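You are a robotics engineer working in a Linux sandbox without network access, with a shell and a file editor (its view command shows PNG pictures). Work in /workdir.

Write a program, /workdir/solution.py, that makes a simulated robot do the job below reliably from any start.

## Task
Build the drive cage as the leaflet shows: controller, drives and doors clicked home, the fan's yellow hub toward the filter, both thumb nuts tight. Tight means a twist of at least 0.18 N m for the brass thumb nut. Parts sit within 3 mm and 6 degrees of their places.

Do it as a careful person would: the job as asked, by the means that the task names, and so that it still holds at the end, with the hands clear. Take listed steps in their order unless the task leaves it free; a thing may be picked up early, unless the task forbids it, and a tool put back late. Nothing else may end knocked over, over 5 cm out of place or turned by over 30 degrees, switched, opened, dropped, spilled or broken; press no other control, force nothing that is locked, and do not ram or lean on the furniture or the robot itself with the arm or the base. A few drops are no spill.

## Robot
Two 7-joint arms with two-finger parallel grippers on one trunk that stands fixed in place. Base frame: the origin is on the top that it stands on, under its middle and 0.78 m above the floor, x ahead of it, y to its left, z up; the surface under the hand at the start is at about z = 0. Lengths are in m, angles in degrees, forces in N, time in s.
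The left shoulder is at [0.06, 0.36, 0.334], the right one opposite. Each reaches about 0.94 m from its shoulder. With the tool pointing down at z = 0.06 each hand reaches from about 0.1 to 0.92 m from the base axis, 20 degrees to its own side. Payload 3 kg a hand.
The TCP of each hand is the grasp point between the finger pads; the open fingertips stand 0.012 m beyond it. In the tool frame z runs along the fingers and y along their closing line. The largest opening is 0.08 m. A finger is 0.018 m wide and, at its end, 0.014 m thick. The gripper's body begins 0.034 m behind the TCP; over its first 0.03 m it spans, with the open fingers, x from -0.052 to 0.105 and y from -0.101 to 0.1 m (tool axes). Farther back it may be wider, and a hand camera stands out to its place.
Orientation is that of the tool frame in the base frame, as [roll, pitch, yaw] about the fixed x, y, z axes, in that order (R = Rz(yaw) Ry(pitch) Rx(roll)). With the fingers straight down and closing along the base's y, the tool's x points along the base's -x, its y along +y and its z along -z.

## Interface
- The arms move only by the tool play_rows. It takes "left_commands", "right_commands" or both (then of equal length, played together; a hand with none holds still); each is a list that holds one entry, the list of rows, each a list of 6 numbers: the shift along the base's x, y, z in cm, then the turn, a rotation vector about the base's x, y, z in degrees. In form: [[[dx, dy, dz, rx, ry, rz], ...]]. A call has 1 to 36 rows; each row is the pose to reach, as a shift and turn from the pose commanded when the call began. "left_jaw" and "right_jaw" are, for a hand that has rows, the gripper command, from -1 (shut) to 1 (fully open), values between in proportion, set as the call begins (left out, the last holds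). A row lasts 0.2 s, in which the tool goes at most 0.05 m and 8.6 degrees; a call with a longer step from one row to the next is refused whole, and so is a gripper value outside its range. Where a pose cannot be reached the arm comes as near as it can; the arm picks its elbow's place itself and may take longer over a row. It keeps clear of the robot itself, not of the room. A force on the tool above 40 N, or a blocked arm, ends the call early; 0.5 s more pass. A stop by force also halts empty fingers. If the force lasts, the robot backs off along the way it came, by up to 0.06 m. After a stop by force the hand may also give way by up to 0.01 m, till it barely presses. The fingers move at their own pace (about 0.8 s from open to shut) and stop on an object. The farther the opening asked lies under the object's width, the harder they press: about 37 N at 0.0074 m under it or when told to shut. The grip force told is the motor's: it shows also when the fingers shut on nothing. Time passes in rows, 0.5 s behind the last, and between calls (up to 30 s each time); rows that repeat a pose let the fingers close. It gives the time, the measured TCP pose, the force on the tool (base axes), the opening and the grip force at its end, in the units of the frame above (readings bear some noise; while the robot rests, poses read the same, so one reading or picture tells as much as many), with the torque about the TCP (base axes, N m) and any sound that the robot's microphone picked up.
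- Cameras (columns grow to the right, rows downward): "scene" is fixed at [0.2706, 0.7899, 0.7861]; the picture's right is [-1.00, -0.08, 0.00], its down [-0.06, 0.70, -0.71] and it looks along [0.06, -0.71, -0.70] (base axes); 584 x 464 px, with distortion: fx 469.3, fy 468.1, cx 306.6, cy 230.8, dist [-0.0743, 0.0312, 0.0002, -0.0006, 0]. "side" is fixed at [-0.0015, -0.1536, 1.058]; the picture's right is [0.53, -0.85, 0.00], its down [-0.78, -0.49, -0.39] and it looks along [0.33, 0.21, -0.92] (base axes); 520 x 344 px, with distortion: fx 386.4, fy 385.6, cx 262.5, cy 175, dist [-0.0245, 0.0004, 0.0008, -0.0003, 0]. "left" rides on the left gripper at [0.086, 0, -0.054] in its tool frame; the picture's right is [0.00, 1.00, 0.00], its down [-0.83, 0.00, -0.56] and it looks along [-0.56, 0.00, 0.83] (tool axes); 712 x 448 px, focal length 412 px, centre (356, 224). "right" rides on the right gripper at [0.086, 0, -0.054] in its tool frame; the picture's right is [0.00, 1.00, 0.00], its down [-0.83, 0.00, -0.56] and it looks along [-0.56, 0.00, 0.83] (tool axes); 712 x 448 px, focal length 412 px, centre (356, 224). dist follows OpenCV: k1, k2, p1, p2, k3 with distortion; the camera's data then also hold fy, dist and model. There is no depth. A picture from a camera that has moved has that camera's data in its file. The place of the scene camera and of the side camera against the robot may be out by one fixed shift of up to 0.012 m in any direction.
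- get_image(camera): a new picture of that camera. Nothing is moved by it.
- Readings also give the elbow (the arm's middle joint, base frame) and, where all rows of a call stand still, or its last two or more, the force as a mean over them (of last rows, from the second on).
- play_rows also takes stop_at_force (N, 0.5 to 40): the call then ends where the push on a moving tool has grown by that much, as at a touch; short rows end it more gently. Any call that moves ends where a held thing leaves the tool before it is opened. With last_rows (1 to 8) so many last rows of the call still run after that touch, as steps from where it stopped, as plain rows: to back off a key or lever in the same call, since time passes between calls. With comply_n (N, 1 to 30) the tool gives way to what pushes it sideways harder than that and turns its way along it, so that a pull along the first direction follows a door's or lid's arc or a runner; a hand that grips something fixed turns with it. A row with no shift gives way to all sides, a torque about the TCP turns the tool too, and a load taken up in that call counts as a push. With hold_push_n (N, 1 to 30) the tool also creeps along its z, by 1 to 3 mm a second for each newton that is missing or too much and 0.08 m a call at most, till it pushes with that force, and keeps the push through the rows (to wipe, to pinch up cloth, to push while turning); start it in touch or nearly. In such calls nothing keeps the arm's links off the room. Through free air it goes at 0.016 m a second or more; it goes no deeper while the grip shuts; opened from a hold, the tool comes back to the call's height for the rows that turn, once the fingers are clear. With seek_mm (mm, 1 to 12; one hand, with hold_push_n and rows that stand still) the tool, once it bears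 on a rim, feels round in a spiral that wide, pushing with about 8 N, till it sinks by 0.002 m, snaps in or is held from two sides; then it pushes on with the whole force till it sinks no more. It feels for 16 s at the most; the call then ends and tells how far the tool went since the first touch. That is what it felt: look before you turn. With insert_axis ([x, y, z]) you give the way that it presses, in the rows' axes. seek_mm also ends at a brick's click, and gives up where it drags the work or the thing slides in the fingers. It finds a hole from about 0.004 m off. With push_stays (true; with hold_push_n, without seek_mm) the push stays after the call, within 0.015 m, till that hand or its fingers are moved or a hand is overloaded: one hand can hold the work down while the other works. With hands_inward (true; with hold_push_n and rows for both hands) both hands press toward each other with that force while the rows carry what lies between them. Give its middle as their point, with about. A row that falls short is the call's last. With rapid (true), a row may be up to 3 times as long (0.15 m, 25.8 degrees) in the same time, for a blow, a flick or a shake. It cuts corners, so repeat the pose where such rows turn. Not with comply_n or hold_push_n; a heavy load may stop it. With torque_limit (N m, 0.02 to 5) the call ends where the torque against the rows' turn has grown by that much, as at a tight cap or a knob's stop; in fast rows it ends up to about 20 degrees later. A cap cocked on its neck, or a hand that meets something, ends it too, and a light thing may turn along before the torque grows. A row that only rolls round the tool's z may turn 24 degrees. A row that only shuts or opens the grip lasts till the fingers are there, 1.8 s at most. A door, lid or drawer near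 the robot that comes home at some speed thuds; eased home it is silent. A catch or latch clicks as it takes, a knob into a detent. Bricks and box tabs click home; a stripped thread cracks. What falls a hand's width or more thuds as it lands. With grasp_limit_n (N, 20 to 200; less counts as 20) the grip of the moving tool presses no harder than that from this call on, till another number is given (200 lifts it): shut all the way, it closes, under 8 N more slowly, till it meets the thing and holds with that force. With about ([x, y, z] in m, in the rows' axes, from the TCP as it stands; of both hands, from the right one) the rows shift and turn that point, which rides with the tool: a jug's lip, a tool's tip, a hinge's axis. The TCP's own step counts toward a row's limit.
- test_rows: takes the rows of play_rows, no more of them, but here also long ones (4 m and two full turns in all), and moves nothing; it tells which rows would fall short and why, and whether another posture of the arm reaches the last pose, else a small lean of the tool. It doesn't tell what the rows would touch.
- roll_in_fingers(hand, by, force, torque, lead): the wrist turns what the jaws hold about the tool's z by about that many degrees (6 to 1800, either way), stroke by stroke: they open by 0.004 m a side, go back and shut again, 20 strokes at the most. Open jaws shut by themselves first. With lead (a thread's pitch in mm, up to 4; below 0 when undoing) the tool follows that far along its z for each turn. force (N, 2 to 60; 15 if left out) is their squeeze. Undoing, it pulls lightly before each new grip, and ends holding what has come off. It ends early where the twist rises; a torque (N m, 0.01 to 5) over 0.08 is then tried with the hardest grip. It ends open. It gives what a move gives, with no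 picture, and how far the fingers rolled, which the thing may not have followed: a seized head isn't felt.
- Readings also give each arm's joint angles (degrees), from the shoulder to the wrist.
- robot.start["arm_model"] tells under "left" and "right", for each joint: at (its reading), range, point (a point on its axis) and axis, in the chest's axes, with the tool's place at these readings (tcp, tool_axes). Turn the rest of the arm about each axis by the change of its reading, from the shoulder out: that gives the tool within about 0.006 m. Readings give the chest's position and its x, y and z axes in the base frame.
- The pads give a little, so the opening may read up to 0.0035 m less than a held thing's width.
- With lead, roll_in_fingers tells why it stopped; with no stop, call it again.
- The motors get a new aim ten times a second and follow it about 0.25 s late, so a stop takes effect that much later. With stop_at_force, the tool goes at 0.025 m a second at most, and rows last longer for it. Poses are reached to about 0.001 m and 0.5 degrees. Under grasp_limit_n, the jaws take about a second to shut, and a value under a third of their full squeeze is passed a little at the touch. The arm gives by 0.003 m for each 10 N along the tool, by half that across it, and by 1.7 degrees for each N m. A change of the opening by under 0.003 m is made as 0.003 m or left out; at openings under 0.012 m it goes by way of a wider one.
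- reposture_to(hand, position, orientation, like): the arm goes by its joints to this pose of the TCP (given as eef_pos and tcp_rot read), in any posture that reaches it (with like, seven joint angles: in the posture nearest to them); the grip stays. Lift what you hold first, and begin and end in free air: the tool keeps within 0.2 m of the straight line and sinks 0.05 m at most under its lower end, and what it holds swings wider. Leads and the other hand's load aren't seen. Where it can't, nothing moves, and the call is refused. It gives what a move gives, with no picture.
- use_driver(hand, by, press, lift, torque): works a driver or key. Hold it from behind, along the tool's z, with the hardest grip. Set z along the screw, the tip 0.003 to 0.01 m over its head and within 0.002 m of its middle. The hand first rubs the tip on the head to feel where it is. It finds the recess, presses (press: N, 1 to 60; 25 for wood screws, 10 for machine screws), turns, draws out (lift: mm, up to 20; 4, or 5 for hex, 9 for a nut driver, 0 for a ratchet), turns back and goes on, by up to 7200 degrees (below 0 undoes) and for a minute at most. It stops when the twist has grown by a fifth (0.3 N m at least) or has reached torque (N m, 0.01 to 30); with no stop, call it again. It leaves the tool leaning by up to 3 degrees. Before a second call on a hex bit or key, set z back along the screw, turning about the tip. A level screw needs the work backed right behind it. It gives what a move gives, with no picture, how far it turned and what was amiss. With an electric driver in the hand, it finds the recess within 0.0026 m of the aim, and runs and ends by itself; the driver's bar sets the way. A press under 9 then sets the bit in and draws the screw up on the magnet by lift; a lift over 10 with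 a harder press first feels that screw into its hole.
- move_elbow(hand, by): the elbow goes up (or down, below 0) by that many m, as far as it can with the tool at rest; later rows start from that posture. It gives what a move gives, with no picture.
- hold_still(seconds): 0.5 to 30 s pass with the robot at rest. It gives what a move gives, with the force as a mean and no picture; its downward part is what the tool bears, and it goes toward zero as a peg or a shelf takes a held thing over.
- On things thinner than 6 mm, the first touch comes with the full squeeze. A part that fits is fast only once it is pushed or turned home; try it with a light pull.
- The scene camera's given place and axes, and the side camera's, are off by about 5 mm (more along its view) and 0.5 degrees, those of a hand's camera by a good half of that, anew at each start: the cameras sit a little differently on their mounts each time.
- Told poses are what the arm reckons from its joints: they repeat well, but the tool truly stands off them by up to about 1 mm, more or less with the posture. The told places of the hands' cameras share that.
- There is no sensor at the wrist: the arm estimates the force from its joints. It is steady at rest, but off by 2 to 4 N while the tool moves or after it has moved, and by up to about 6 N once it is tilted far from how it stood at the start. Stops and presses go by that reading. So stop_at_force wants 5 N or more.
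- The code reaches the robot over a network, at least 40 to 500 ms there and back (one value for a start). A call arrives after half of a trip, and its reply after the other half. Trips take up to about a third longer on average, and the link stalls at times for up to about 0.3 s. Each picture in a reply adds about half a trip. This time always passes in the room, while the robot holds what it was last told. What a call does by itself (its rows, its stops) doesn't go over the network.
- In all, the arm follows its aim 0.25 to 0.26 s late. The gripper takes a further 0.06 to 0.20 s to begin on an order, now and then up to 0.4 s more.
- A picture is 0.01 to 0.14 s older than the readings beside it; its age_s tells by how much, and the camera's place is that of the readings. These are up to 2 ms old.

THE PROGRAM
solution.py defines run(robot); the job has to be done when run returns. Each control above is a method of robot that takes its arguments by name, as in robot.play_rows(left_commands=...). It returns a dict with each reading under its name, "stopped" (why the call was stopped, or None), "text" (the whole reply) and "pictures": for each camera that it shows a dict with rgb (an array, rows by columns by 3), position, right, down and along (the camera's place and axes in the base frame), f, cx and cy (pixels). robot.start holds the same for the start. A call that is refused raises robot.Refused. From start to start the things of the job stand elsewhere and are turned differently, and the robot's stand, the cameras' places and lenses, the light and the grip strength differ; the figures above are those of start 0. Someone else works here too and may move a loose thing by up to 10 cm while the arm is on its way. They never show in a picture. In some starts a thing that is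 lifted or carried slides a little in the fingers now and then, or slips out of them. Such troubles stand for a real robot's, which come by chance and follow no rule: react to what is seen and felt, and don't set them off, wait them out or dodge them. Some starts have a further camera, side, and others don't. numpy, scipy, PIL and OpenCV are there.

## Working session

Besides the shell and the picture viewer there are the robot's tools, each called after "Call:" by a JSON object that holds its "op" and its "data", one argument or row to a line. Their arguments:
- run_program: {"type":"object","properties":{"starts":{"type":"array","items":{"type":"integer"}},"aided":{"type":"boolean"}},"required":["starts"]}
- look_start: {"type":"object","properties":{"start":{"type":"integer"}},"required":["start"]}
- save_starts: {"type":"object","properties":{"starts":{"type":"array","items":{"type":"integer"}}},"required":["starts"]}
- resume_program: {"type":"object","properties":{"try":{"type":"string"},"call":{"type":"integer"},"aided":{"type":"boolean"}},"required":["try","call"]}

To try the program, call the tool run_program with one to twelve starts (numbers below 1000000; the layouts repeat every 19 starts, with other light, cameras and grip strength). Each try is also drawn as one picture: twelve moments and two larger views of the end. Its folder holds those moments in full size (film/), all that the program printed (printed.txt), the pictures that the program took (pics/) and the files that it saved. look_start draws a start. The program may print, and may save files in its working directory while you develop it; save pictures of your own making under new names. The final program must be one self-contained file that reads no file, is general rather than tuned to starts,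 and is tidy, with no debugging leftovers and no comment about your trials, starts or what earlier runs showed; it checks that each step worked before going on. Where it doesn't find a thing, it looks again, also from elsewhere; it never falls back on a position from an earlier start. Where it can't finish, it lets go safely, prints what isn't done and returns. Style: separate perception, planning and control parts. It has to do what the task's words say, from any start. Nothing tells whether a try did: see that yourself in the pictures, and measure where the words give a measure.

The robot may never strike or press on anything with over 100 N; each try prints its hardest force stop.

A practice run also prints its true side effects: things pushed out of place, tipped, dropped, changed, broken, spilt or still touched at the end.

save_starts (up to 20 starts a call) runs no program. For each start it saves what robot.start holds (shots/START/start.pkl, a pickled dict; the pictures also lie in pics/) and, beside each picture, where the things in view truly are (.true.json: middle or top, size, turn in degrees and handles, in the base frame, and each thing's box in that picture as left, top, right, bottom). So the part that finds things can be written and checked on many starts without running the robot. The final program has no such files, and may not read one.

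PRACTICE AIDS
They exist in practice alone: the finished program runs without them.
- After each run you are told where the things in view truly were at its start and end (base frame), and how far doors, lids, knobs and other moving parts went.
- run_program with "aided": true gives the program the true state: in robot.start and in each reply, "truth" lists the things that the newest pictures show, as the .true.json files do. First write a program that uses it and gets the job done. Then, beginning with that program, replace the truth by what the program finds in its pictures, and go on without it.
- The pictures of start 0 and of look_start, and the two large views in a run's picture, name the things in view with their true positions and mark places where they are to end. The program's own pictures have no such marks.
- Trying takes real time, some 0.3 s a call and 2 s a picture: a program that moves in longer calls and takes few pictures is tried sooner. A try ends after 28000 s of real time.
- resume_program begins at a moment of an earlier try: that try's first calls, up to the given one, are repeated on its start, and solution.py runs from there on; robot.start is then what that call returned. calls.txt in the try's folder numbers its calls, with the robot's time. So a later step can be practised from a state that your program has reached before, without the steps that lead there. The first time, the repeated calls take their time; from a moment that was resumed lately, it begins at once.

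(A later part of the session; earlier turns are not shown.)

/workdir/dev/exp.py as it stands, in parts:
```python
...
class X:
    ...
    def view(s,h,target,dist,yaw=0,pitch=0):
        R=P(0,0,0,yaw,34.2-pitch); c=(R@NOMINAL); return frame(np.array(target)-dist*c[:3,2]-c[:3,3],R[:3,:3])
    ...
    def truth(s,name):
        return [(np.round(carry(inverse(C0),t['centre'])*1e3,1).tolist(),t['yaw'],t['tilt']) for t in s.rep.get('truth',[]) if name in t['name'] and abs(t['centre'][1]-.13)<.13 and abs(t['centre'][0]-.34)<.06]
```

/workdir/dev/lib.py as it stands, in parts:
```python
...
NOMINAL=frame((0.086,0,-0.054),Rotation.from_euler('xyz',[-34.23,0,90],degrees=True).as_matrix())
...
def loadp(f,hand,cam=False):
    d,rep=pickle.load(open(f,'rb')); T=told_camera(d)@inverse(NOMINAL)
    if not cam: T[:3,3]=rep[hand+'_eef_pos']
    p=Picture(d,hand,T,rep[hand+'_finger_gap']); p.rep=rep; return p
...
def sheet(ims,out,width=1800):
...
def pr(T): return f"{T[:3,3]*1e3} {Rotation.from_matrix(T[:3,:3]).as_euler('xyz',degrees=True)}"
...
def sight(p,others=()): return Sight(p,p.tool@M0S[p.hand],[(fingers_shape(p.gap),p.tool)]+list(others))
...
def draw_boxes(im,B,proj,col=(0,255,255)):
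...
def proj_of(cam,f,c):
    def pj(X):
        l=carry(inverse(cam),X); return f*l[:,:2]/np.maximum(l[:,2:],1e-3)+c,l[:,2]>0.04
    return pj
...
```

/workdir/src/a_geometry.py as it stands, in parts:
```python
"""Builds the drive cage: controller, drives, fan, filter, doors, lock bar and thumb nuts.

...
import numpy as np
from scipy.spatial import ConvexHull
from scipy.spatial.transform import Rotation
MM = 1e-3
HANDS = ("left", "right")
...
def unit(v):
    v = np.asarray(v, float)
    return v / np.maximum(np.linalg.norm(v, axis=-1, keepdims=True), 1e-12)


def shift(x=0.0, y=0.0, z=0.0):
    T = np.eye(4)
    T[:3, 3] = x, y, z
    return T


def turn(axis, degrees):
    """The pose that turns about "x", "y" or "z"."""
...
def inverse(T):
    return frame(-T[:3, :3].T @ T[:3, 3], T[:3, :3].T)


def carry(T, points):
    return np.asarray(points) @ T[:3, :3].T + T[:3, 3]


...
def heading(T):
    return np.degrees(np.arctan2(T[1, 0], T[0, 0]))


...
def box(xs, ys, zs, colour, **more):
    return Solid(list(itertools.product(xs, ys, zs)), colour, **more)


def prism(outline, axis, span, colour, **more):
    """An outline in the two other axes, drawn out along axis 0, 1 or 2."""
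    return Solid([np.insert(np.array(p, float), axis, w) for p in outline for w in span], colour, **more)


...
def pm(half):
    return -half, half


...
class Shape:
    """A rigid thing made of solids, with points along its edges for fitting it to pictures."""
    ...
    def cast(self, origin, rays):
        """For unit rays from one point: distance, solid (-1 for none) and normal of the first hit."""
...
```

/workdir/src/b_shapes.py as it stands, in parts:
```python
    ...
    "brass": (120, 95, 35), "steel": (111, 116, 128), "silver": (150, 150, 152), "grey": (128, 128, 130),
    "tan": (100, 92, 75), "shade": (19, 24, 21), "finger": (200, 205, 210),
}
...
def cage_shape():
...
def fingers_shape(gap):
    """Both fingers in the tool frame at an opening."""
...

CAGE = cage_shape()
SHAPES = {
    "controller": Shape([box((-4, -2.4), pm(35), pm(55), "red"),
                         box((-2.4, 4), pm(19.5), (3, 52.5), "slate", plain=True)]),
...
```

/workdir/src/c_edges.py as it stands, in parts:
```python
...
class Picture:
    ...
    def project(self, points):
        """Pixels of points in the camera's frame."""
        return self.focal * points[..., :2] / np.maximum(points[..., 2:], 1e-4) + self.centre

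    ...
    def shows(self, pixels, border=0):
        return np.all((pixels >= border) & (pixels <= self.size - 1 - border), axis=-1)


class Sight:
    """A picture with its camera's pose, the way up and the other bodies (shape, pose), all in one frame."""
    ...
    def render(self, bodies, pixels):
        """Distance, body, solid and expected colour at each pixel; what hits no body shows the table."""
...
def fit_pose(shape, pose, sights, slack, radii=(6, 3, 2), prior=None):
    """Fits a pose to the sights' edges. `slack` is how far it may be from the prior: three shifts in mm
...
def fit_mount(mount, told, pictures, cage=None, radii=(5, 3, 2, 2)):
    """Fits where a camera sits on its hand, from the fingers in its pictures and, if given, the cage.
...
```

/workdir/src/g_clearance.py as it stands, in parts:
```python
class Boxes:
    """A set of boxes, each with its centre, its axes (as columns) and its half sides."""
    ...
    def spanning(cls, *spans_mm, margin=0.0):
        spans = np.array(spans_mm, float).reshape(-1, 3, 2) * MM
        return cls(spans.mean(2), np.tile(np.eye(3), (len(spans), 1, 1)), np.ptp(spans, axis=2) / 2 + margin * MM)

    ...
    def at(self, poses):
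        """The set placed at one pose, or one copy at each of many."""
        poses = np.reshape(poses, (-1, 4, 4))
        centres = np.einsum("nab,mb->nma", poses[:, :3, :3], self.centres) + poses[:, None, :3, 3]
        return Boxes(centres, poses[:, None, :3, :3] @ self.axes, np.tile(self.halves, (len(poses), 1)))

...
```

View /workdir/v/a.png

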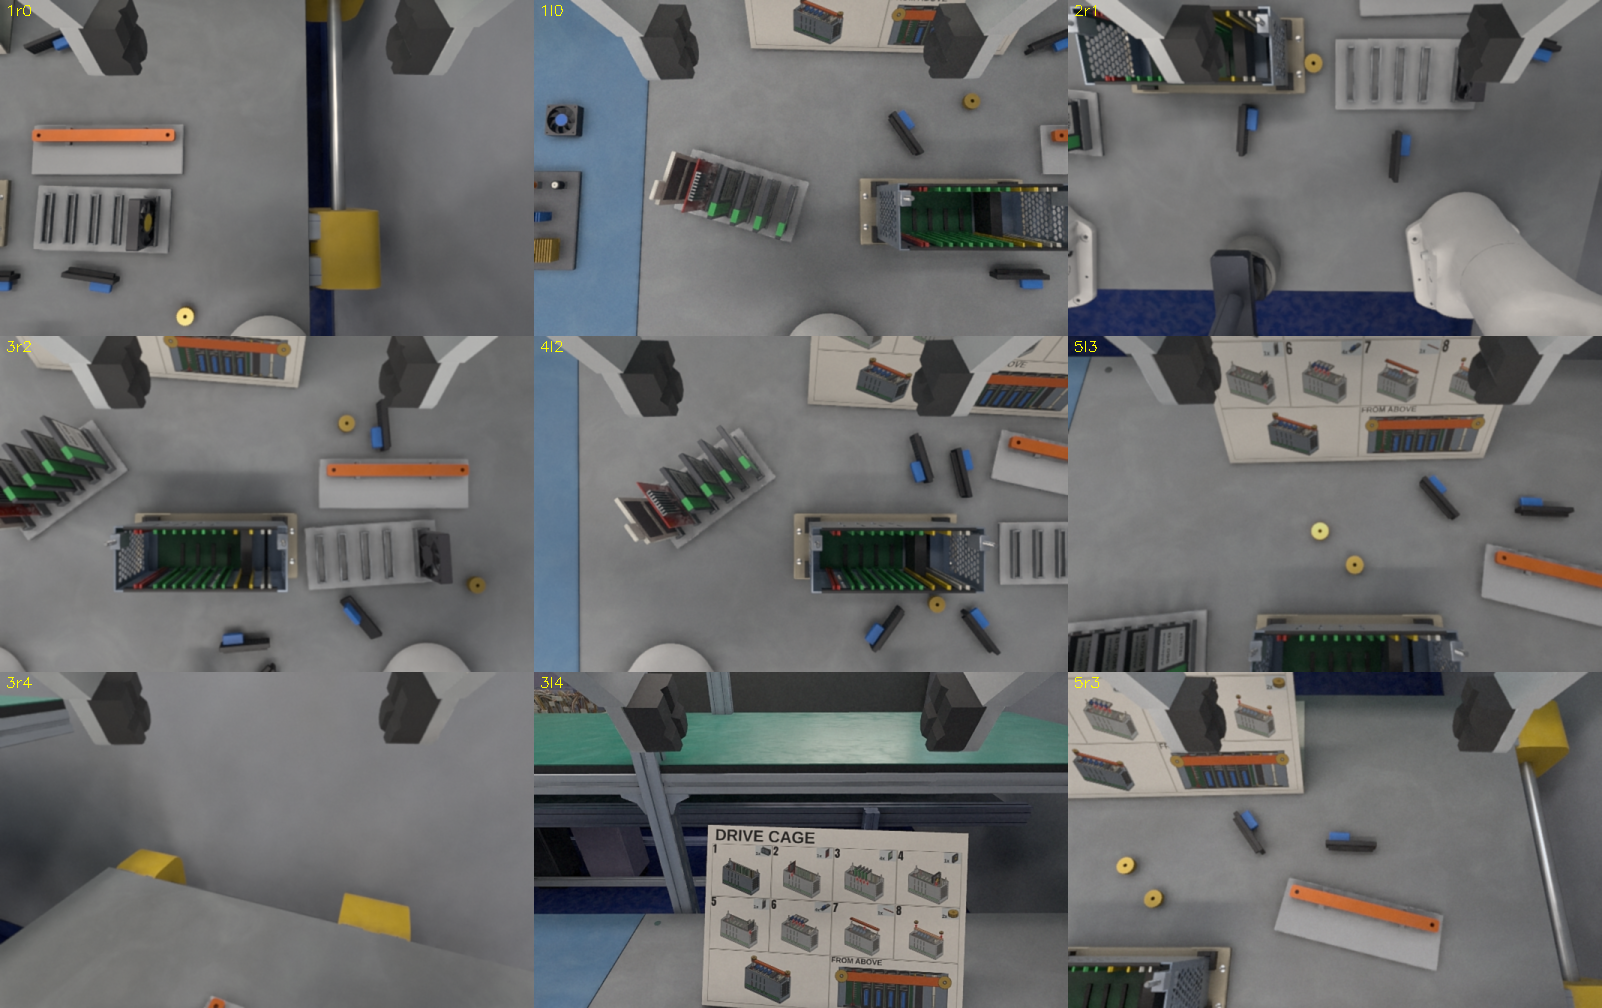

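```bash
cd /workdir && rm -f v/a.png && cat > /tmp/t.py <<'E'
exec(open('dev/lib.py').read())
sys.path.insert(0,'dev'); from truth import truth
ims=[]
for k,n in ((3,'l4'),(3,'r3'),(0,'l4')):
    p=loadp(f'runs/013_start{k}/{n}.pkl','left' if n[0]=='l' else 'right'); t=[t for t in truth(k) if 'leaflet' in t['name']][0]; print(t['c'],t['size'],t['yaw'])
    T=shift(*t['c'][:2])@turn('z',t['yaw']); cam=p.tool@NOMINAL
    im=(255*np.clip(p.rgb/255,0,1)).astype(np.uint8)[...,::-1].copy()
    draw_boxes(im,Boxes.spanning((pm(210),pm(96.5),(0,265))).at(T),proj_of(cam,p.focal,p.centre))
    ims.append(cv2.rotate(im,cv2.ROTATE_180))
sheet([cv2.resize(i,None,fx=.7,fy=.7,interpolation=cv2.INTER_AREA) for i in ims],'v/a.png',1500)
E
python3 /tmp/t.py
```

```text
[0.657, 0.051, 0.133] [0.42, 0.193, 0.265] -94.0
[0.657, 0.051, 0.133] [0.42, 0.193, 0.265] -94.0
[0.695, 0.067, 0.133] [0.42, 0.193, 0.265] -89.0
```

View /workdir/v/a.png

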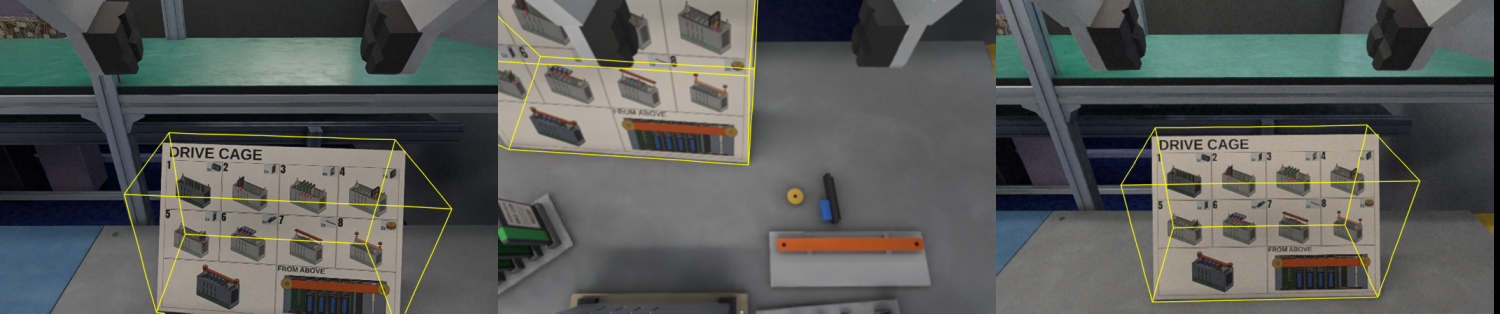

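```bash
cd /workdir && python3 - <<'E'
import re
s=open('src/b_shapes.py').read()
s=s.replace('''    "tan": (100, 92, 75), "shade": (19, 24, 21), "finger": (200, 205, 210),''','''    "tan": (100, 92, 75), "shade": (19, 24, 21), "finger": (200, 205, 210), "paper": (200, 188, 172),''')
s=s.replace('''CAGE = cage_shape()
SHAPES = {
''','''def rest_shape(length, width, height, wall_height):
    return Shape([box(pm(length / 2), pm(width / 2), (0, height), "grey"),
                  box(pm(length / 2 - 12), pm(39), (height, wall_height), "grey", plain=True)], spacing=4)


CAGE = cage_shape()
SHAPES = {
    "cage": CAGE,
    "leaflet": Shape([prism([(-96, 0), (-93, 0), (41, 265), (38, 265)], 0, pm(210), "paper")], spacing=10),
''')
open('src/b_shapes.py','w').write(s)
E
cat > src/d_search.py <<'E'


# --- Searching the table. Each colour of the shapes belongs to a tint that can be told apart in a picture.

TINTS = ("dark", "green", "red", "gold", "white", "blue", "orange", "cream")
TINT_OF = {"black": "dark", "slate": "dark", "shade": "dark", "green": "green", "red": "red", "yellow": "gold",
           "brass": "gold", "white": "white", "blue": "blue", "orange": "orange", "tan": "cream", "paper": "cream"}


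def ramp(values, low, high):
    return np.clip((values - low) / (high - low), 0, 1)


def tint_maps(rgb):
    """For each pixel and tint, how well they agree: 0 to 1."""
    hue, saturation, value = cv2.split(cv2.cvtColor(np.maximum(rgb, 1), cv2.COLOR_RGB2HSV))

    def band(centre, half, least_saturation, least_value):
        return (ramp(np.abs((hue - centre + 180) % 360 - 180), half + 6, half) * ramp(value, least_value - 12, least_value)
                * ramp(saturation, 0.6 * least_saturation, least_saturation))

    maps = {"green": band(132, 24, 0.4, 48), "red": band(0, 9, 0.42, 45), "gold": band(48, 12, 0.42, 55),
            "blue": band(216, 9, 0.52, 60), "orange": band(21, 8, 0.55, 70),
            "white": ramp(value, 122, 150) * ramp(saturation, 0.35, 0.22),
            "cream": band(36, 18, 0.1, 80) * ramp(saturation, 0.45, 0.35)}
    maps["dark"] = ramp(value, 84, 64) * (1 - np.max([maps[t] for t in ("green", "red", "gold", "blue")], 0))
    return np.stack([maps[t] for t in TINTS], -1).astype(np.float32)


class Scan:
    """A sight in the base frame prepared for searching: its tints, and where the robot doesn't hide the view."""

    def __init__(self, sight, robot_corners):
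        self.sight, picture = sight, sight.picture
        self.to_camera = inverse(sight.camera)
        self.tints = tint_maps(picture.rgb)
        hidden = np.zeros(picture.rgb.shape[:2], np.uint8)
        for corners in robot_corners:
            local = carry(self.to_camera, corners)
            if local[:, 2].min() > 0.005:
                cv2.fillConvexPoly(hidden, cv2.convexHull(picture.project(local).astype(np.int32)), 1)
        self.free = cv2.dilate(hidden, np.ones((11, 11), np.uint8)) == 0

    def read(self, points, tints):
        """How well the picture shows the tints at these points, and whether it shows the points at all."""
        picture, local = self.sight.picture, carry(self.to_camera, points)
        pixels = picture.project(local)
        seen = picture.shows(pixels) & (local[..., 2] > 0.03)
        column, row = np.moveaxis(np.rint(np.clip(pixels, 0, picture.size - 1)).astype(int), -1, 0)
        return self.tints[row, column, tints], seen & self.free[row, column]


class Stance:
    """One way in which a part can rest, with sample points of how it then looks from each direction.
    Its pose is given by x, y, the height of what it stands on, and its heading."""

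    STEP, SIDE, SAMPLES = 0.22, 9, 30

    def __init__(self, kind, rotation, mark_mm, mark_tint, yaws=360):
        self.kind, self.shape, self.yaws = kind, SHAPES[kind], yaws
        heights = carry(rotation, self.shape.corners)[:, 2]
        self.pose, self.top = shift(z=-heights.min()) @ rotation, np.ptp(heights)
        self.mark, self.mark_tint = carry(self.pose, np.array(mark_mm) * MM), TINTS.index(mark_tint)
        self.solid_tints = np.array([TINTS.index(TINT_OF[s.colour]) if s.colour in TINT_OF else -1
                                     for s in self.shape.solids] + [-1])
        self.groups = [t for t in np.unique(self.solid_tints) if t >= 0] + [-1]  # the last group lies outside
        count = (self.SIDE ** 2, len(self.groups) * self.SAMPLES)
        self.points, self.tints, self.weights = np.zeros(count + (3,)), np.zeros(count, int), np.zeros(count)
        self.ready = np.zeros(count[0], bool)

    def placed(self, x, y, z, yaw):
        return shift(x, y, z) @ turn("z", yaw) @ self.pose

    def sample(self, key):
        """Samples each tint of the part, and the surroundings, as they show from one direction."""
        flat = (np.array(divmod(key, self.SIDE)) - self.SIDE // 2) * self.STEP
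        toward = unit(np.r_[flat, np.sqrt(max(0.1, 1 - flat @ flat))])
        centre, corners = carry(self.pose, self.shape.centre), carry(self.pose, self.shape.corners)
        u = unit(np.cross([0, 1, 0], toward))
        v, pitch = np.cross(toward, u), max(0.8 * MM, self.shape.radius / 70)
        a, b = np.meshgrid(*[np.arange(w.min() - 6 * MM, w.max() + 6 * MM, pitch)
                             for w in ((corners - centre) @ u, (corners - centre) @ v)])
        eye = centre + toward
        rays = unit(centre + a[..., None] * u + b[..., None] * v - eye)
        depth, which, _ = self.shape.cast(carry(inverse(self.pose), eye), rays.reshape(-1, 3) @ self.pose[:3, :3])
        depth, which = depth.reshape(a.shape), which.reshape(a.shape)
        away, nearest = ndimage.distance_transform_edt(which < 0, return_indices=True)
        points, tints = eye + rays * depth[tuple(nearest)][..., None], self.solid_tints[which[tuple(nearest)]]
        exposed = np.exp((points[..., 2] - self.top) / (0.03 if self.top < 0.2 else 1.0))  # low points may be hidden
        for g, tint in enumerate(self.groups):
            inside = (which >= 0) & (tints == tint)
            where = inside if tint >= 0 else (away * pitch > 2 * MM) & (away * pitch < 5.5 * MM) & (tints >= 0)
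            area = np.cumsum(exposed[where]) * pitch ** 2
            if len(area):
                picks = np.searchsorted(area, (np.arange(self.SAMPLES) * 0.618 + 0.3) % 1 * area[-1])
                part = slice(g * self.SAMPLES, (g + 1) * self.SAMPLES)
                self.points[key, part], self.tints[key, part] = points[where][picks], tints[where][picks]
                self.weights[key, part] = min(1.0, area[-1] / (60 * MM ** 2))
        self.ready[key] = True

    def scores(self, places, scans):
        """How well the scans bear out the part at each place (rows of x, y, z, yaw): 0 to 1."""
        spin = np.exp(1j * np.radians(places[:, 3]))
        shape = (len(places), len(self.groups))
        agreed, weighed = np.zeros(shape), np.zeros(shape)
        for scan in scans:
            middle = places[:, :3] + [0, 0, self.top / 2]
            near = np.flatnonzero(scan.sight.picture.shows(scan.sight.picture.project(carry(scan.to_camera, middle)),
                                                           -self.shape.radius * 1200))
            toward = unit(scan.sight.camera[:3, 3] - middle[near])
            flat = (toward[:, 0] + 1j * toward[:, 1]) / spin[near] / self.STEP
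            row, column = (np.clip(np.rint(w) + self.SIDE // 2, 0, self.SIDE - 1).astype(int) for w in (flat.real, flat.imag))
            keys = row * self.SIDE + column
            for key in np.unique(keys[~self.ready[keys]]):
                self.sample(key)
            points = self.points[keys]
            turned = (points[..., 0] + 1j * points[..., 1]) * spin[near, None]
            values, seen = scan.read(np.stack([turned.real, turned.imag, points[..., 2]], -1) + places[near, None, :3],
                                     self.tints[keys])
            values[:, -self.SAMPLES:] = 1 - values[:, -self.SAMPLES:]
            weights = (seen * self.weights[keys]).reshape(len(near), len(self.groups), self.SAMPLES)
            agreed[near] += (values.reshape(weights.shape) * weights).mean(2)
            weighed[near] += weights.mean(2)
        counts = np.minimum(1, weighed / 0.25)
        counts[:, self.groups.index(self.mark_tint)] = 1.5
        fits = np.log(0.05 + 0.95 * agreed / np.maximum(weighed, 0.05))
        return np.exp((counts * fits).sum(1) / counts.sum(1)) * np.minimum(1, weighed[:, -1] / 0.5)

    def seeds(self, scans, region, base):
        """Points in the region (x and y ranges) where the scans show the part's mark at its height."""
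        spacing = 0.004 if self.shape.radius < 0.2 else 0.02
        x, y = np.meshgrid(*[np.arange(low, high, spacing) for low, high in region])
        points = np.stack([x, y, np.full(x.shape, self.mark[2] + base)], -1)
        readings = [scan.read(points, self.mark_tint) for scan in scans]
        share = sum(v * seen for v, seen in readings) / np.maximum(1, sum(seen.astype(int) for _, seen in readings))
        share = cv2.GaussianBlur(share, (0, 0), 0.7)
        merit = share - 0.5 * cv2.GaussianBlur(share, (0, 0), 6)
        peaks = (share > 0.2) & (merit >= ndimage.maximum_filter(merit, (1, 3))) | (
            share > 0.2) & (merit >= ndimage.maximum_filter(merit, (3, 1)))
        return points[peaks][np.argsort(-merit[peaks])[:260]]

    def search(self, scans, region, base, count):
        """The best places in the region, each as (score, pose)."""
        marks = self.seeds(scans, region, base)
        yaws = np.arange(0, self.yaws, 12.0 if self.shape.radius < 0.1 else 5.0)
        back = np.exp(1j * np.radians(yaws)) * (self.mark[0] + 1j * self.mark[1])
        places = np.stack(np.broadcast_arrays(marks[:, :1] - back.real, marks[:, 1:2] - back.imag, base, yaws), -1)
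        places = places.reshape(-1, 4)
        scores = np.concatenate([self.scores(places[i:i + 1500], scans) for i in range(0, len(places), 1500)] or [[]])
        found, random = [], np.random.default_rng(0)
        while len(found) < count and scores.max(initial=0) > 0.2:
            best = places[scores.argmax()]
            scores[(np.linalg.norm(places[:, :2] - best[:2], axis=1) < 0.012 + self.shape.radius / 10)
                   & (np.abs((places[:, 3] - best[3] + self.yaws / 2) % self.yaws - self.yaws / 2) < 40)] = 0
            for size in (1.0, 1.0, 0.7, 0.5, 0.5, 0.3, 0.2):
                stride = max(3 * MM, self.shape.radius / 25)
                trials = best + size * random.normal(size=(50, 4)) * [stride, stride, 2 * MM * (self.top < 0.04), 4]
                trials[0], trials[:, 2] = best, np.clip(trials[:, 2], 0, 0.02)
                merits = self.scores(trials, scans)
                best = trials[merits.argmax()]
            found.append((merits.max(), self.placed(*best)))
        return found


def lying(kind, mark_mm, mark_tint, tilts, yaws=360):
    return [Stance(kind, turn("y", tilt), mark_mm, mark_tint, yaws) for tilt in tilts]


STANCES = {
    "cage": lying("cage", (-76, -33, 127), "red", (0,)),
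    "leaflet": lying("leaflet", (0, -70, 50), "cream", (0,)),
    "controller": lying("controller", (-3.2, 27, 50), "red", (0, 90, -90)),
    "drive": lying("drive", (0, -22, 49), "green", (0, 90, -90)),
    "fan": lying("fan", (0, 0, 33), "dark", (0, 90, -90)),
    "filter": lying("filter", (0, -17, 61), "white", (0, 90, -90)),
    "door": lying("door", (0, -18, 8), "blue", (90, -90, 38, -38, 115, -115)),
    "bar": lying("bar", (0, 0, 4), "orange", (0,), yaws=180),
    "nut": lying("nut", (8, 0, 5), "gold", (0,), yaws=12),
}
E
sed -i 's/^from scipy.spatial import ConvexHull/from scipy import ndimage\nfrom scipy.spatial import ConvexHull/' src/a_geometry.py
cat >> dev/lib.py <<'E'
import copy
def survey_scans(k,run='013',names=('r0','r1','r2','r3','l0','l1','l2','l3')):
    ps=[loadp(f'runs/{run}_start{k}/{n}.pkl','right' if n[0]=='r' else 'left') for n in names]; M={}
    for h in HANDS:
        sel=[p for p in ps if p.hand==h]; a=copy.copy(sel[0]); a.rgb=np.mean([p.rgb for p in sel],0).astype(np.float32)
        M[h]=fit_mount(NOMINAL,NOMINAL,[a],radii=(26,18,10,6,3,2))[0]
    return [Scan(Sight(p,p.tool@M[p.hand],[(fingers_shape(p.gap),p.tool)]),[carry(p.tool,s.corners) for s in fingers_shape(p.gap).solids]) for p in ps]
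NAMES={'controller':'controller board','drive':'slim drive','fan':'cage fan','filter':'dust filter','door':'bay door','bar':'lock bar','nut':'brass thumb nut','leaflet':'drive cage leaflet','cage':'x'}
E
cat > /tmp/t.py <<'E'
exec(open('dev/lib.py').read())
sys.path.insert(0,'dev'); from truth import truth
import time
REG=((0.0,0.8),(-0.6,0.68))
for k in map(int,sys.argv[1].split(',')):
    sc=survey_scans(k)
    for kind in sys.argv[2].split(','):
        t0=time.time(); T=[np.array(t['c']) for t in truth(k) if t['name']==NAMES[kind]]; n=max(1,len(T))
        f=[(s,P,i) for i,st in enumerate(STANCES[kind]) for s,P in st.search(sc,REG,0.0 if kind in('cage','leaflet') else 0.008,n+3)]
        f.sort(key=lambda a:-a[0]); keep=[]
        for s,P,i in f:
            if all(np.linalg.norm(P[:2,3]-Q[:2,3])>0.018 for _,Q,_ in keep): keep.append((s,P,i))
        print(k,kind,'%.1fs'%(time.time()-t0),' '.join('%.2f/%d/%s'%(s,i,'%.0f'%(1e3*min(np.linalg.norm(c[:2]-P[:2,3]) for c in T)) if T else '(%.0f,%.0f,%.0f)'%(P[0,3]*1e3,P[1,3]*1e3,heading(P))) for s,P,i in keep[:n+2]))
E
python3 /tmp/t.py 0,3 cage,leaflet,controller,drive,fan,filter,door,bar,nut
```

```text
0 cage 1.9s 0.60/0/(341,131,-90) 0.35/0/(406,130,-90) 0.26/0/(659,43,-125)
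0 leaflet 0.5s 0.87/0/43 0.83/0/151 0.81/0/68
0 controller 1.1s 0.64/0/0 0.49/0/242 0.46/0/211
0 drive 1.7s 0.81/0/1 0.70/0/16 0.69/0/30 0.69/0/33 0.68/0/0 0.68/0/5
0 fan 1.7s 0.90/0/1 0.88/0/517 0.88/1/352
0 filter 1.9s 0.89/0/702 0.89/0/722 0.83/0/307
0 door 3.1s 0.92/5/2 0.85/1/2 0.83/1/2 0.82/5/2 0.79/0/33 0.78/0/33
0 bar 0.7s 0.66/0/212 0.63/0/262 0.57/0/77
0 nut 0.1s 0.79/0/2 0.78/0/1 0.72/0/451 0.72/0/435
3 cage 0.9s 0.62/0/(290,-20,-90) 0.30/0/(356,-20,-90) 0.30/0/(795,180,42)
3 leaflet 0.5s 0.83/0/200 0.82/0/46 0.80/0/168
3 controller 0.6s 0.66/0/3 0.55/0/253 0.48/1/21
3 drive 1.4s 0.79/0/2 0.77/0/1 0.76/0/1 0.74/0/1 0.71/0/42 0.69/0/28
3 fan 0.9s 0.94/1/1071 0.84/0/936 0.83/1/938
3 filter 1.1s 0.84/0/347 0.79/0/370 0.73/0/378
3 door 1.9s 0.92/5/1 0.91/1/1 0.84/2/1 0.84/1/4 0.81/0/36 0.78/1/34
3 bar 0.5s 0.69/0/4 0.61/0/405 0.60/0/29
3 nut 0.1s 0.80/0/1 0.70/0/861 0.66/0/881
```

```bash
cd /workdir && python3 - <<'E'
s=open('src/d_search.py').read()
s=s.replace('''"orange", "cream")
TINT_OF = {"black": "dark", "slate": "dark", "shade": "dark", "green"''','''"orange", "cream", "table")
TINT_OF = {"black": "dark", "slate": "dark", "green"''')
s=s.replace('''            "white": ramp(value, 122, 150) * ramp(saturation, 0.35, 0.22),
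            "cream": band(36, 18, 0.1, 80) * ramp(saturation, 0.45, 0.35)}''','''            "white": ramp(value, 125, 160) * ramp(saturation, 0.35, 0.22),
            "cream": band(32, 18, 0.11, 80) * ramp(saturation, 0.45, 0.35),
            "table": ramp(saturation, 0.16, 0.08) * ramp(value, 50, 70)}''')
a=s.index('class Scan:'); b=s.index('class Stance:')
s=s[:a]+'''class Scan:
    """A sight in the base frame prepared for searching: its tints, and how far it sees past known things."""

    def __init__(self, sight, robot_corners):
        self.sight, picture = sight, sight.picture
        self.to_camera = inverse(sight.camera)
        self.tints = tint_maps(picture.rgb)
        hidden = np.zeros(picture.rgb.shape[:2], np.uint8)
        for corners in robot_corners:
            local = carry(self.to_camera, corners)
            if local[:, 2].min() > 0.005:
                cv2.fillConvexPoly(hidden, cv2.convexHull(picture.project(local).astype(np.int32)), 1)
        self.reach = np.where(cv2.dilate(hidden, np.ones((11, 11), np.uint8)) > 0, 0, 9).astype(np.float32)

    def explain(self, shape, pose):
        """Takes a known body into account: nothing is looked for in it or behind it."""
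        self.sight.others.append((shape, pose))
        picture = self.sight.picture
        corners = picture.project(carry(self.to_camera @ pose, shape.corners))
        low, high = (np.clip(c, 0, picture.size).astype(int) for c in (corners.min(0) - 4, corners.max(0) + 4))
        if (high - low).min() < 4:
            return
        pixels = np.stack(np.meshgrid(np.arange(low[0], high[0], 2), np.arange(low[1], high[1], 2)), -1)
        depth = self.sight.render([(shape, pose)], pixels.reshape(-1, 2))[0].reshape(pixels.shape[:2])
        depth = cv2.erode(np.minimum(depth - 8 * MM, 9).astype(np.float32), np.ones((3, 3), np.uint8))
        patch = self.reach[low[1]:high[1], low[0]:high[0]]
        np.minimum(patch, depth.repeat(2, 0).repeat(2, 1)[:patch.shape[0], :patch.shape[1]], out=patch)

    def read(self, points):
        """The tints that the picture shows at these points, and whether it shows the points at all."""
        picture, local = self.sight.picture, carry(self.to_camera, points)
        pixels = picture.project(local)
        column, row = np.moveaxis(np.rint(np.clip(pixels, 0, picture.size - 1)).astype(int), -1, 0)
        seen = picture.shows(pixels) & (local[..., 2] > 0.03) & (np.linalg.norm(local, axis=-1) < self.reach[row, column])
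        return (row, column), seen


'''+s[b:]
s=s.replace('''"""The tints that the picture shows at these points, and whether it shows the points at all."""''','''"""The rows and columns of points in the picture, and whether it shows them."""''')
s=s.replace('''        a, b = np.meshgrid(*[np.arange(w.min() - 6 * MM, w.max() + 6 * MM, pitch)''','''        a, b = np.meshgrid(*[np.arange(w.min() - 7 * pitch, w.max() + 7 * pitch, pitch)''')
s=s.replace('''(away * pitch > 2 * MM) & (away * pitch < 5.5 * MM) & (tints >= 0)''','''(away > 2) & (away < 6) & (tints >= 0)''')
s=s.replace('''            values, seen = scan.read(np.stack([turned.real, turned.imag, points[..., 2]], -1) + places[near, None, :3],
                                     self.tints[keys])
            values[:, -self.SAMPLES:] = 1 - values[:, -self.SAMPLES:]
''','''            at, seen = scan.read(np.stack([turned.real, turned.imag, points[..., 2]], -1) + places[near, None, :3])
            values, table = scan.tints[(*at, self.tints[keys])], scan.tints[(*at, TINTS.index("table"))]
            values[:, -self.SAMPLES:] = ((1 - values) * (0.4 + 0.6 * table))[:, -self.SAMPLES:]
''')
s=s.replace('''        counts[:, self.groups.index(self.mark_tint)] = 1.5
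        fits = np.log(0.05 + 0.95 * agreed / np.maximum(weighed, 0.05))
        return np.exp((counts * fits).sum(1) / counts.sum(1)) * np.minimum(1, weighed[:, -1] / 0.5)
''','''        needed = [self.groups.index(self.mark_tint), -1]
        counts[:, needed], weighed[:, needed] = 1.5, np.maximum(weighed[:, needed], 0.5)
        fits = np.log(0.05 + 0.95 * agreed / np.maximum(weighed, 1e-3))
        return np.exp((counts * fits).sum(1) / counts.sum(1))
''')
s=s.replace('''        readings = [scan.read(points, self.mark_tint) for scan in scans]
        share = sum(v * seen for v, seen in readings) / np.maximum(1, sum(seen.astype(int) for _, seen in readings))
        share = cv2.GaussianBlur(share, (0, 0), 0.7)
''','''        share, views = np.zeros(x.shape), np.zeros(x.shape)
        for scan in scans:
            at, seen = scan.read(points)
            share, views = share + seen * scan.tints[(*at, self.mark_tint)], views + seen
        share = cv2.GaussianBlur(share / np.maximum(views, 1), (0, 0), 0.7)
''')
open('src/d_search.py','w').write(s)
E
cat > /tmp/t.py <<'E'
exec(open('dev/lib.py').read())
sys.path.insert(0,'dev'); from truth import truth
import time
REG=((0.0,0.8),(-0.6,0.66))
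CNT={'drive':4,'door':4,'nut':2}
for k in map(int,sys.argv[1].split(',')):
    sc=survey_scans(k); line=[]
    for kind in 'cage,leaflet,bar,door,controller,drive,filter,fan,nut'.split(','):
      t0=time.time(); T=[np.array(t['c']) for t in truth(k) if t['name']==NAMES[kind]]; out=[]
      for j in range(CNT.get(kind,1)+1):
        f=[(s,P,i) for i,st in enumerate(STANCES[kind]) for s,P in st.search(sc,REG,0.0 if kind in('cage','leaflet') else 0.008,4)]
        f.sort(key=lambda a:-a[0]); g=[]
        for s,P,i in f[:6]:
            F=fit_pose(SHAPES[kind],P,[x.sight for x in sc],(6,6,3,4,4,6) if kind=='door' else (20,20,.5,.5,.5,5) if kind=='leaflet' else (6,6,2,1,1,6),radii=(16,8,4,2) if kind=='leaflet' else (4,2,2)); g.append((s*F.support,s,F,i))
        if not g: out.append('-'); continue
        g.sort(key=lambda a:-a[0]); _,s,F,i=g[0]; P=F.pose
        out.append('%.2f*%.2f/%d/%s'%(s,F.support,i,'%.0f'%(1e3*min(np.linalg.norm(c[:2]-P[:2,3]) for c in T)) if T else '(%.0f,%.0f,%.0f)'%(P[0,3]*1e3,P[1,3]*1e3,heading(P))))
        if j<CNT.get(kind,1):
            for x in sc: x.explain(SHAPES[kind],P)
      print(k,kind,'%.0fs'%(time.time()-t0),' '.join(out[:-1]),'| next',out[-1])
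E
python3 /tmp/t.py 0 & python3 /tmp/t.py 3 > /tmp/o; wait; cat /tmp/o
```

```text
0 cage 7s 0.60*0.67/0/(340,130,-90) | next 0.26*0.20/0/(659,44,-124)
0 leaflet 1s 0.79*0.16/0/123 | next 0.81*0.14/0/156
0 bar 1s 0.98*0.99/0/1 | next 0.68*0.53/0/219
0 door 13s 0.81*0.97/1/2 0.87*0.85/1/1 0.79*0.92/1/1 0.77*0.88/1/1 | next 0.77*0.69/3/3
0 controller 2s 0.58*0.62/0/1 | next 0.40*0.35/2/523
0 drive 6s 0.75*0.63/0/1 0.62*0.76/0/3 0.66*0.49/2/13 0.62*0.67/0/1 | next 0.63*0.48/0/13
0 filter 4s 0.81*0.31/0/652 | next 0.77*0.19/0/942
0 fan 4s 0.90*0.76/0/1 | next 0.97*0.52/1/693
0 nut 1s 0.97*0.78/0/0 0.93*0.74/0/2 | next 0.70*0.45/0/230
3 cage 7s 0.64*0.64/0/(291,-20,-90) | next 0.46*0.21/0/(841,124,-12)
3 leaflet 2s 0.75*0.25/0/171 | next 0.86*0.86/0/2
3 bar 1s 0.99*0.90/0/1 | next 0.69*0.38/0/345
3 door 12s 0.87*0.93/1/1 0.79*0.99/2/1 0.87*0.90/1/0 0.79*0.99/1/0 | next 0.87*0.63/3/1
3 controller 2s 0.60*0.76/0/5 | next 0.54*0.38/0/453
3 drive 7s 0.74*0.66/0/1 0.69*0.69/0/2 0.69*0.64/0/1 0.67*0.66/0/2 | next 0.56*0.35/0/33
3 filter 4s 0.70*0.37/0/289 | next 0.72*0.34/0/373
3 fan 4s 0.89*0.42/1/554 | next 0.98*0.56/1/589
3 nut 1s 0.83*0.97/0/0 0.85*0.71/0/2 | next 0.63*0.51/0/883
```

```bash
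cd /workdir && rm -f v/a.png && cat > /tmp/t2.py <<'E'
exec(open('dev/lib.py').read())
sys.path.insert(0,'dev'); from truth import truth
PAL=np.array([(0,0,0),(0,255,0),(0,0,255),(0,255,255),(255,255,255),(255,0,0),(0,128,255),(200,120,255),(110,110,110)],float)
ims=[]
for k,i,name in ((0,4,'dust filter'),(0,6,'dust filter'),(3,4,'dust filter'),(3,0,'cage fan'),(5,4,'dust filter')):
    s=survey_scans(k)[i]; p=s.sight.picture; c=np.array([t['c'] for t in truth(k) if t['name']==name][0]); u=p.project(carry(s.to_camera,c)).astype(int)
    sl=np.s_[max(0,u[1]-75):u[1]+75,max(0,u[0]-60):u[0]+120]
    a=np.clip(p.rgb,0,255).astype(np.uint8)[...,::-1][sl]; t=s.tints[sl]; b=(PAL[t.argmax(-1)]*t.max(-1,keepdims=True)+(1-t.max(-1,keepdims=True))*np.array([90,40,90])).astype(np.uint8)
    ims.append(cv2.resize(np.vstack([a,b]),None,fx=1.8,fy=1.8,interpolation=cv2.INTER_CUBIC))
sheet(ims,'v/a.png',1640)
E
python3 /tmp/t2.py
```

```text
(no output)
```

View /workdir/v/a.png

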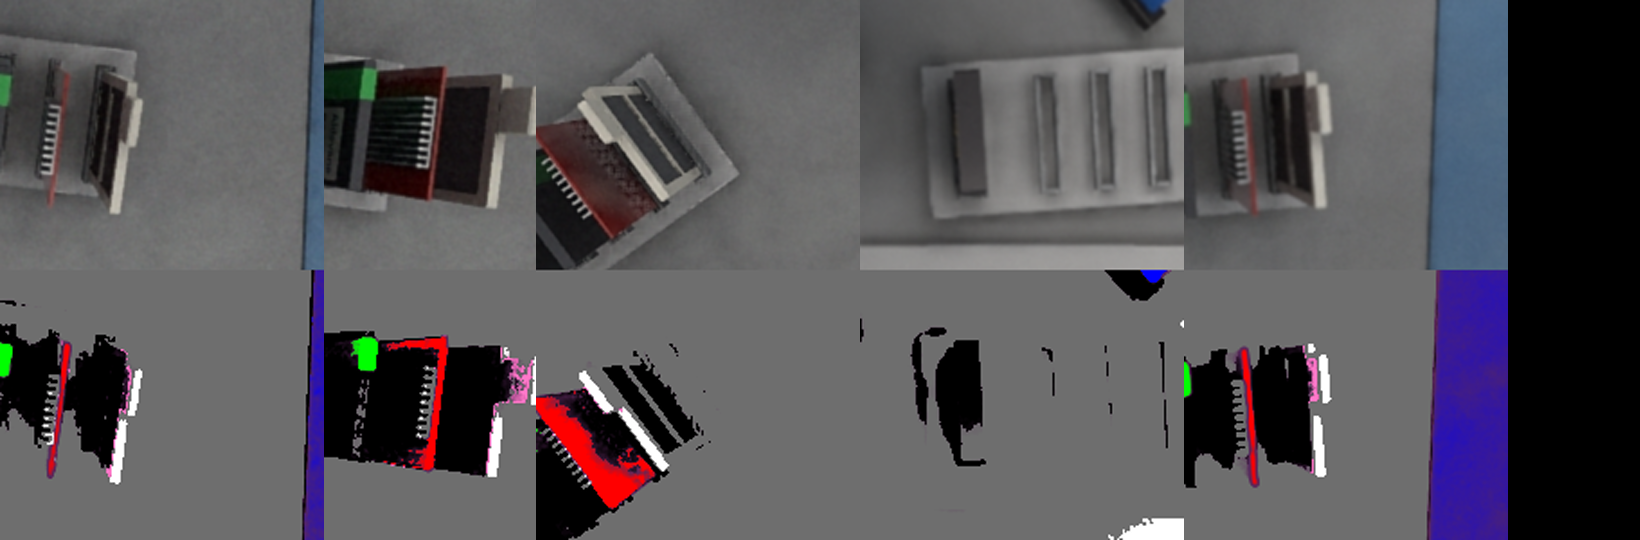

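```bash
cd /workdir && cat > /tmp/t2.py <<'E'
exec(open('dev/lib.py').read())
sys.path.insert(0,'dev'); from truth import truth
for k in (0,3):
    sc=survey_scans(k,names=('r2','r3','l0','l2','l3','l4')); t=[t for t in truth(k) if 'leaflet' in t['name']][0]
    T=shift(*t['c'][:2])@turn('z',t['yaw'])
    for top in (38,50,62):
      for h in (265,255):
        sh=Shape([prism([(-96,0),(-93,0),(top+3,h),(top,h)],0,pm(210),'paper')],spacing=10)
        F=fit_pose(sh,T,[x.sight for x in sc],(5,5,.1,.1,.1,1),radii=(16,8,4,2)); print(k,top,h,'%.2f'%F.support,F.count,pr(inverse(T)@F.pose))
E
python3 /tmp/t2.py; rm -f v/a.png; cat > /tmp/t3.py <<'E'
exec(open('dev/lib.py').read())
ims=[]
for k in range(6):
    sc=survey_scans(k,names=('r0','r3','r1','l0'))
    x,y=np.meshgrid(np.arange(.9,-.1,-.003),np.arange(-.3,-.9,-.003),indexing='ij'); X=np.stack([x,y,0*x],-1); im=np.zeros(x.shape+(3,),np.uint8)
    for s in sc[:3][::-1]:
        at,seen=s.read(X); im[seen]=np.clip(s.sight.picture.rgb[at][seen]*1.3,0,255)[:,::-1]
    for yy in (-.4,-.5,-.6,-.7,-.8): c=int((-.3-yy)/.003); im[::6,c]=(0,0,255)
    ims.append(im)
sheet(ims,'v/a.png',1206)
E
python3 /tmp/t3.py
```

```text
0 38 265 0.77 290 [-0.48  3.29  0.01] [-0.04  0.07  0.11]
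0 38 255 0.82 305 [-0.41  3.27  0.01] [-0.05  0.06  0.1 ]
0 50 265 0.90 340 [-0.64  3.21  0.03] [-0.01  0.08  0.09]
0 50 255 0.75 283 [-1.16  3.22  0.02] [-0.    0.04  0.16]
0 62 265 0.68 258 [-1.33  3.23  0.02] [-0.01  0.05  0.16]
0 62 255 0.67 250 [-1.96  3.3   0.01] [-0.01  0.02  0.16]
3 38 265 0.67 240 [-0.32  2.01  0.01] [-0.03  0.07 -0.44]
3 38 255 0.73 257 [-0.35  1.98  0.  ] [-0.05  0.08 -0.44]
3 50 265 0.83 299 [-0.29  1.74  0.05] [-0.    0.   -0.43]
3 50 255 0.58 209 [-1.81  1.69  0.02] [-0.01  0.07 -0.09]
3 62 265 0.46 166 [-2.51  1.17  0.03] [-0.04  0.1   0.35]
3 62 255 0.43 152 [-3.11  1.7   0.02] [-0.02  0.07  0.96]
```

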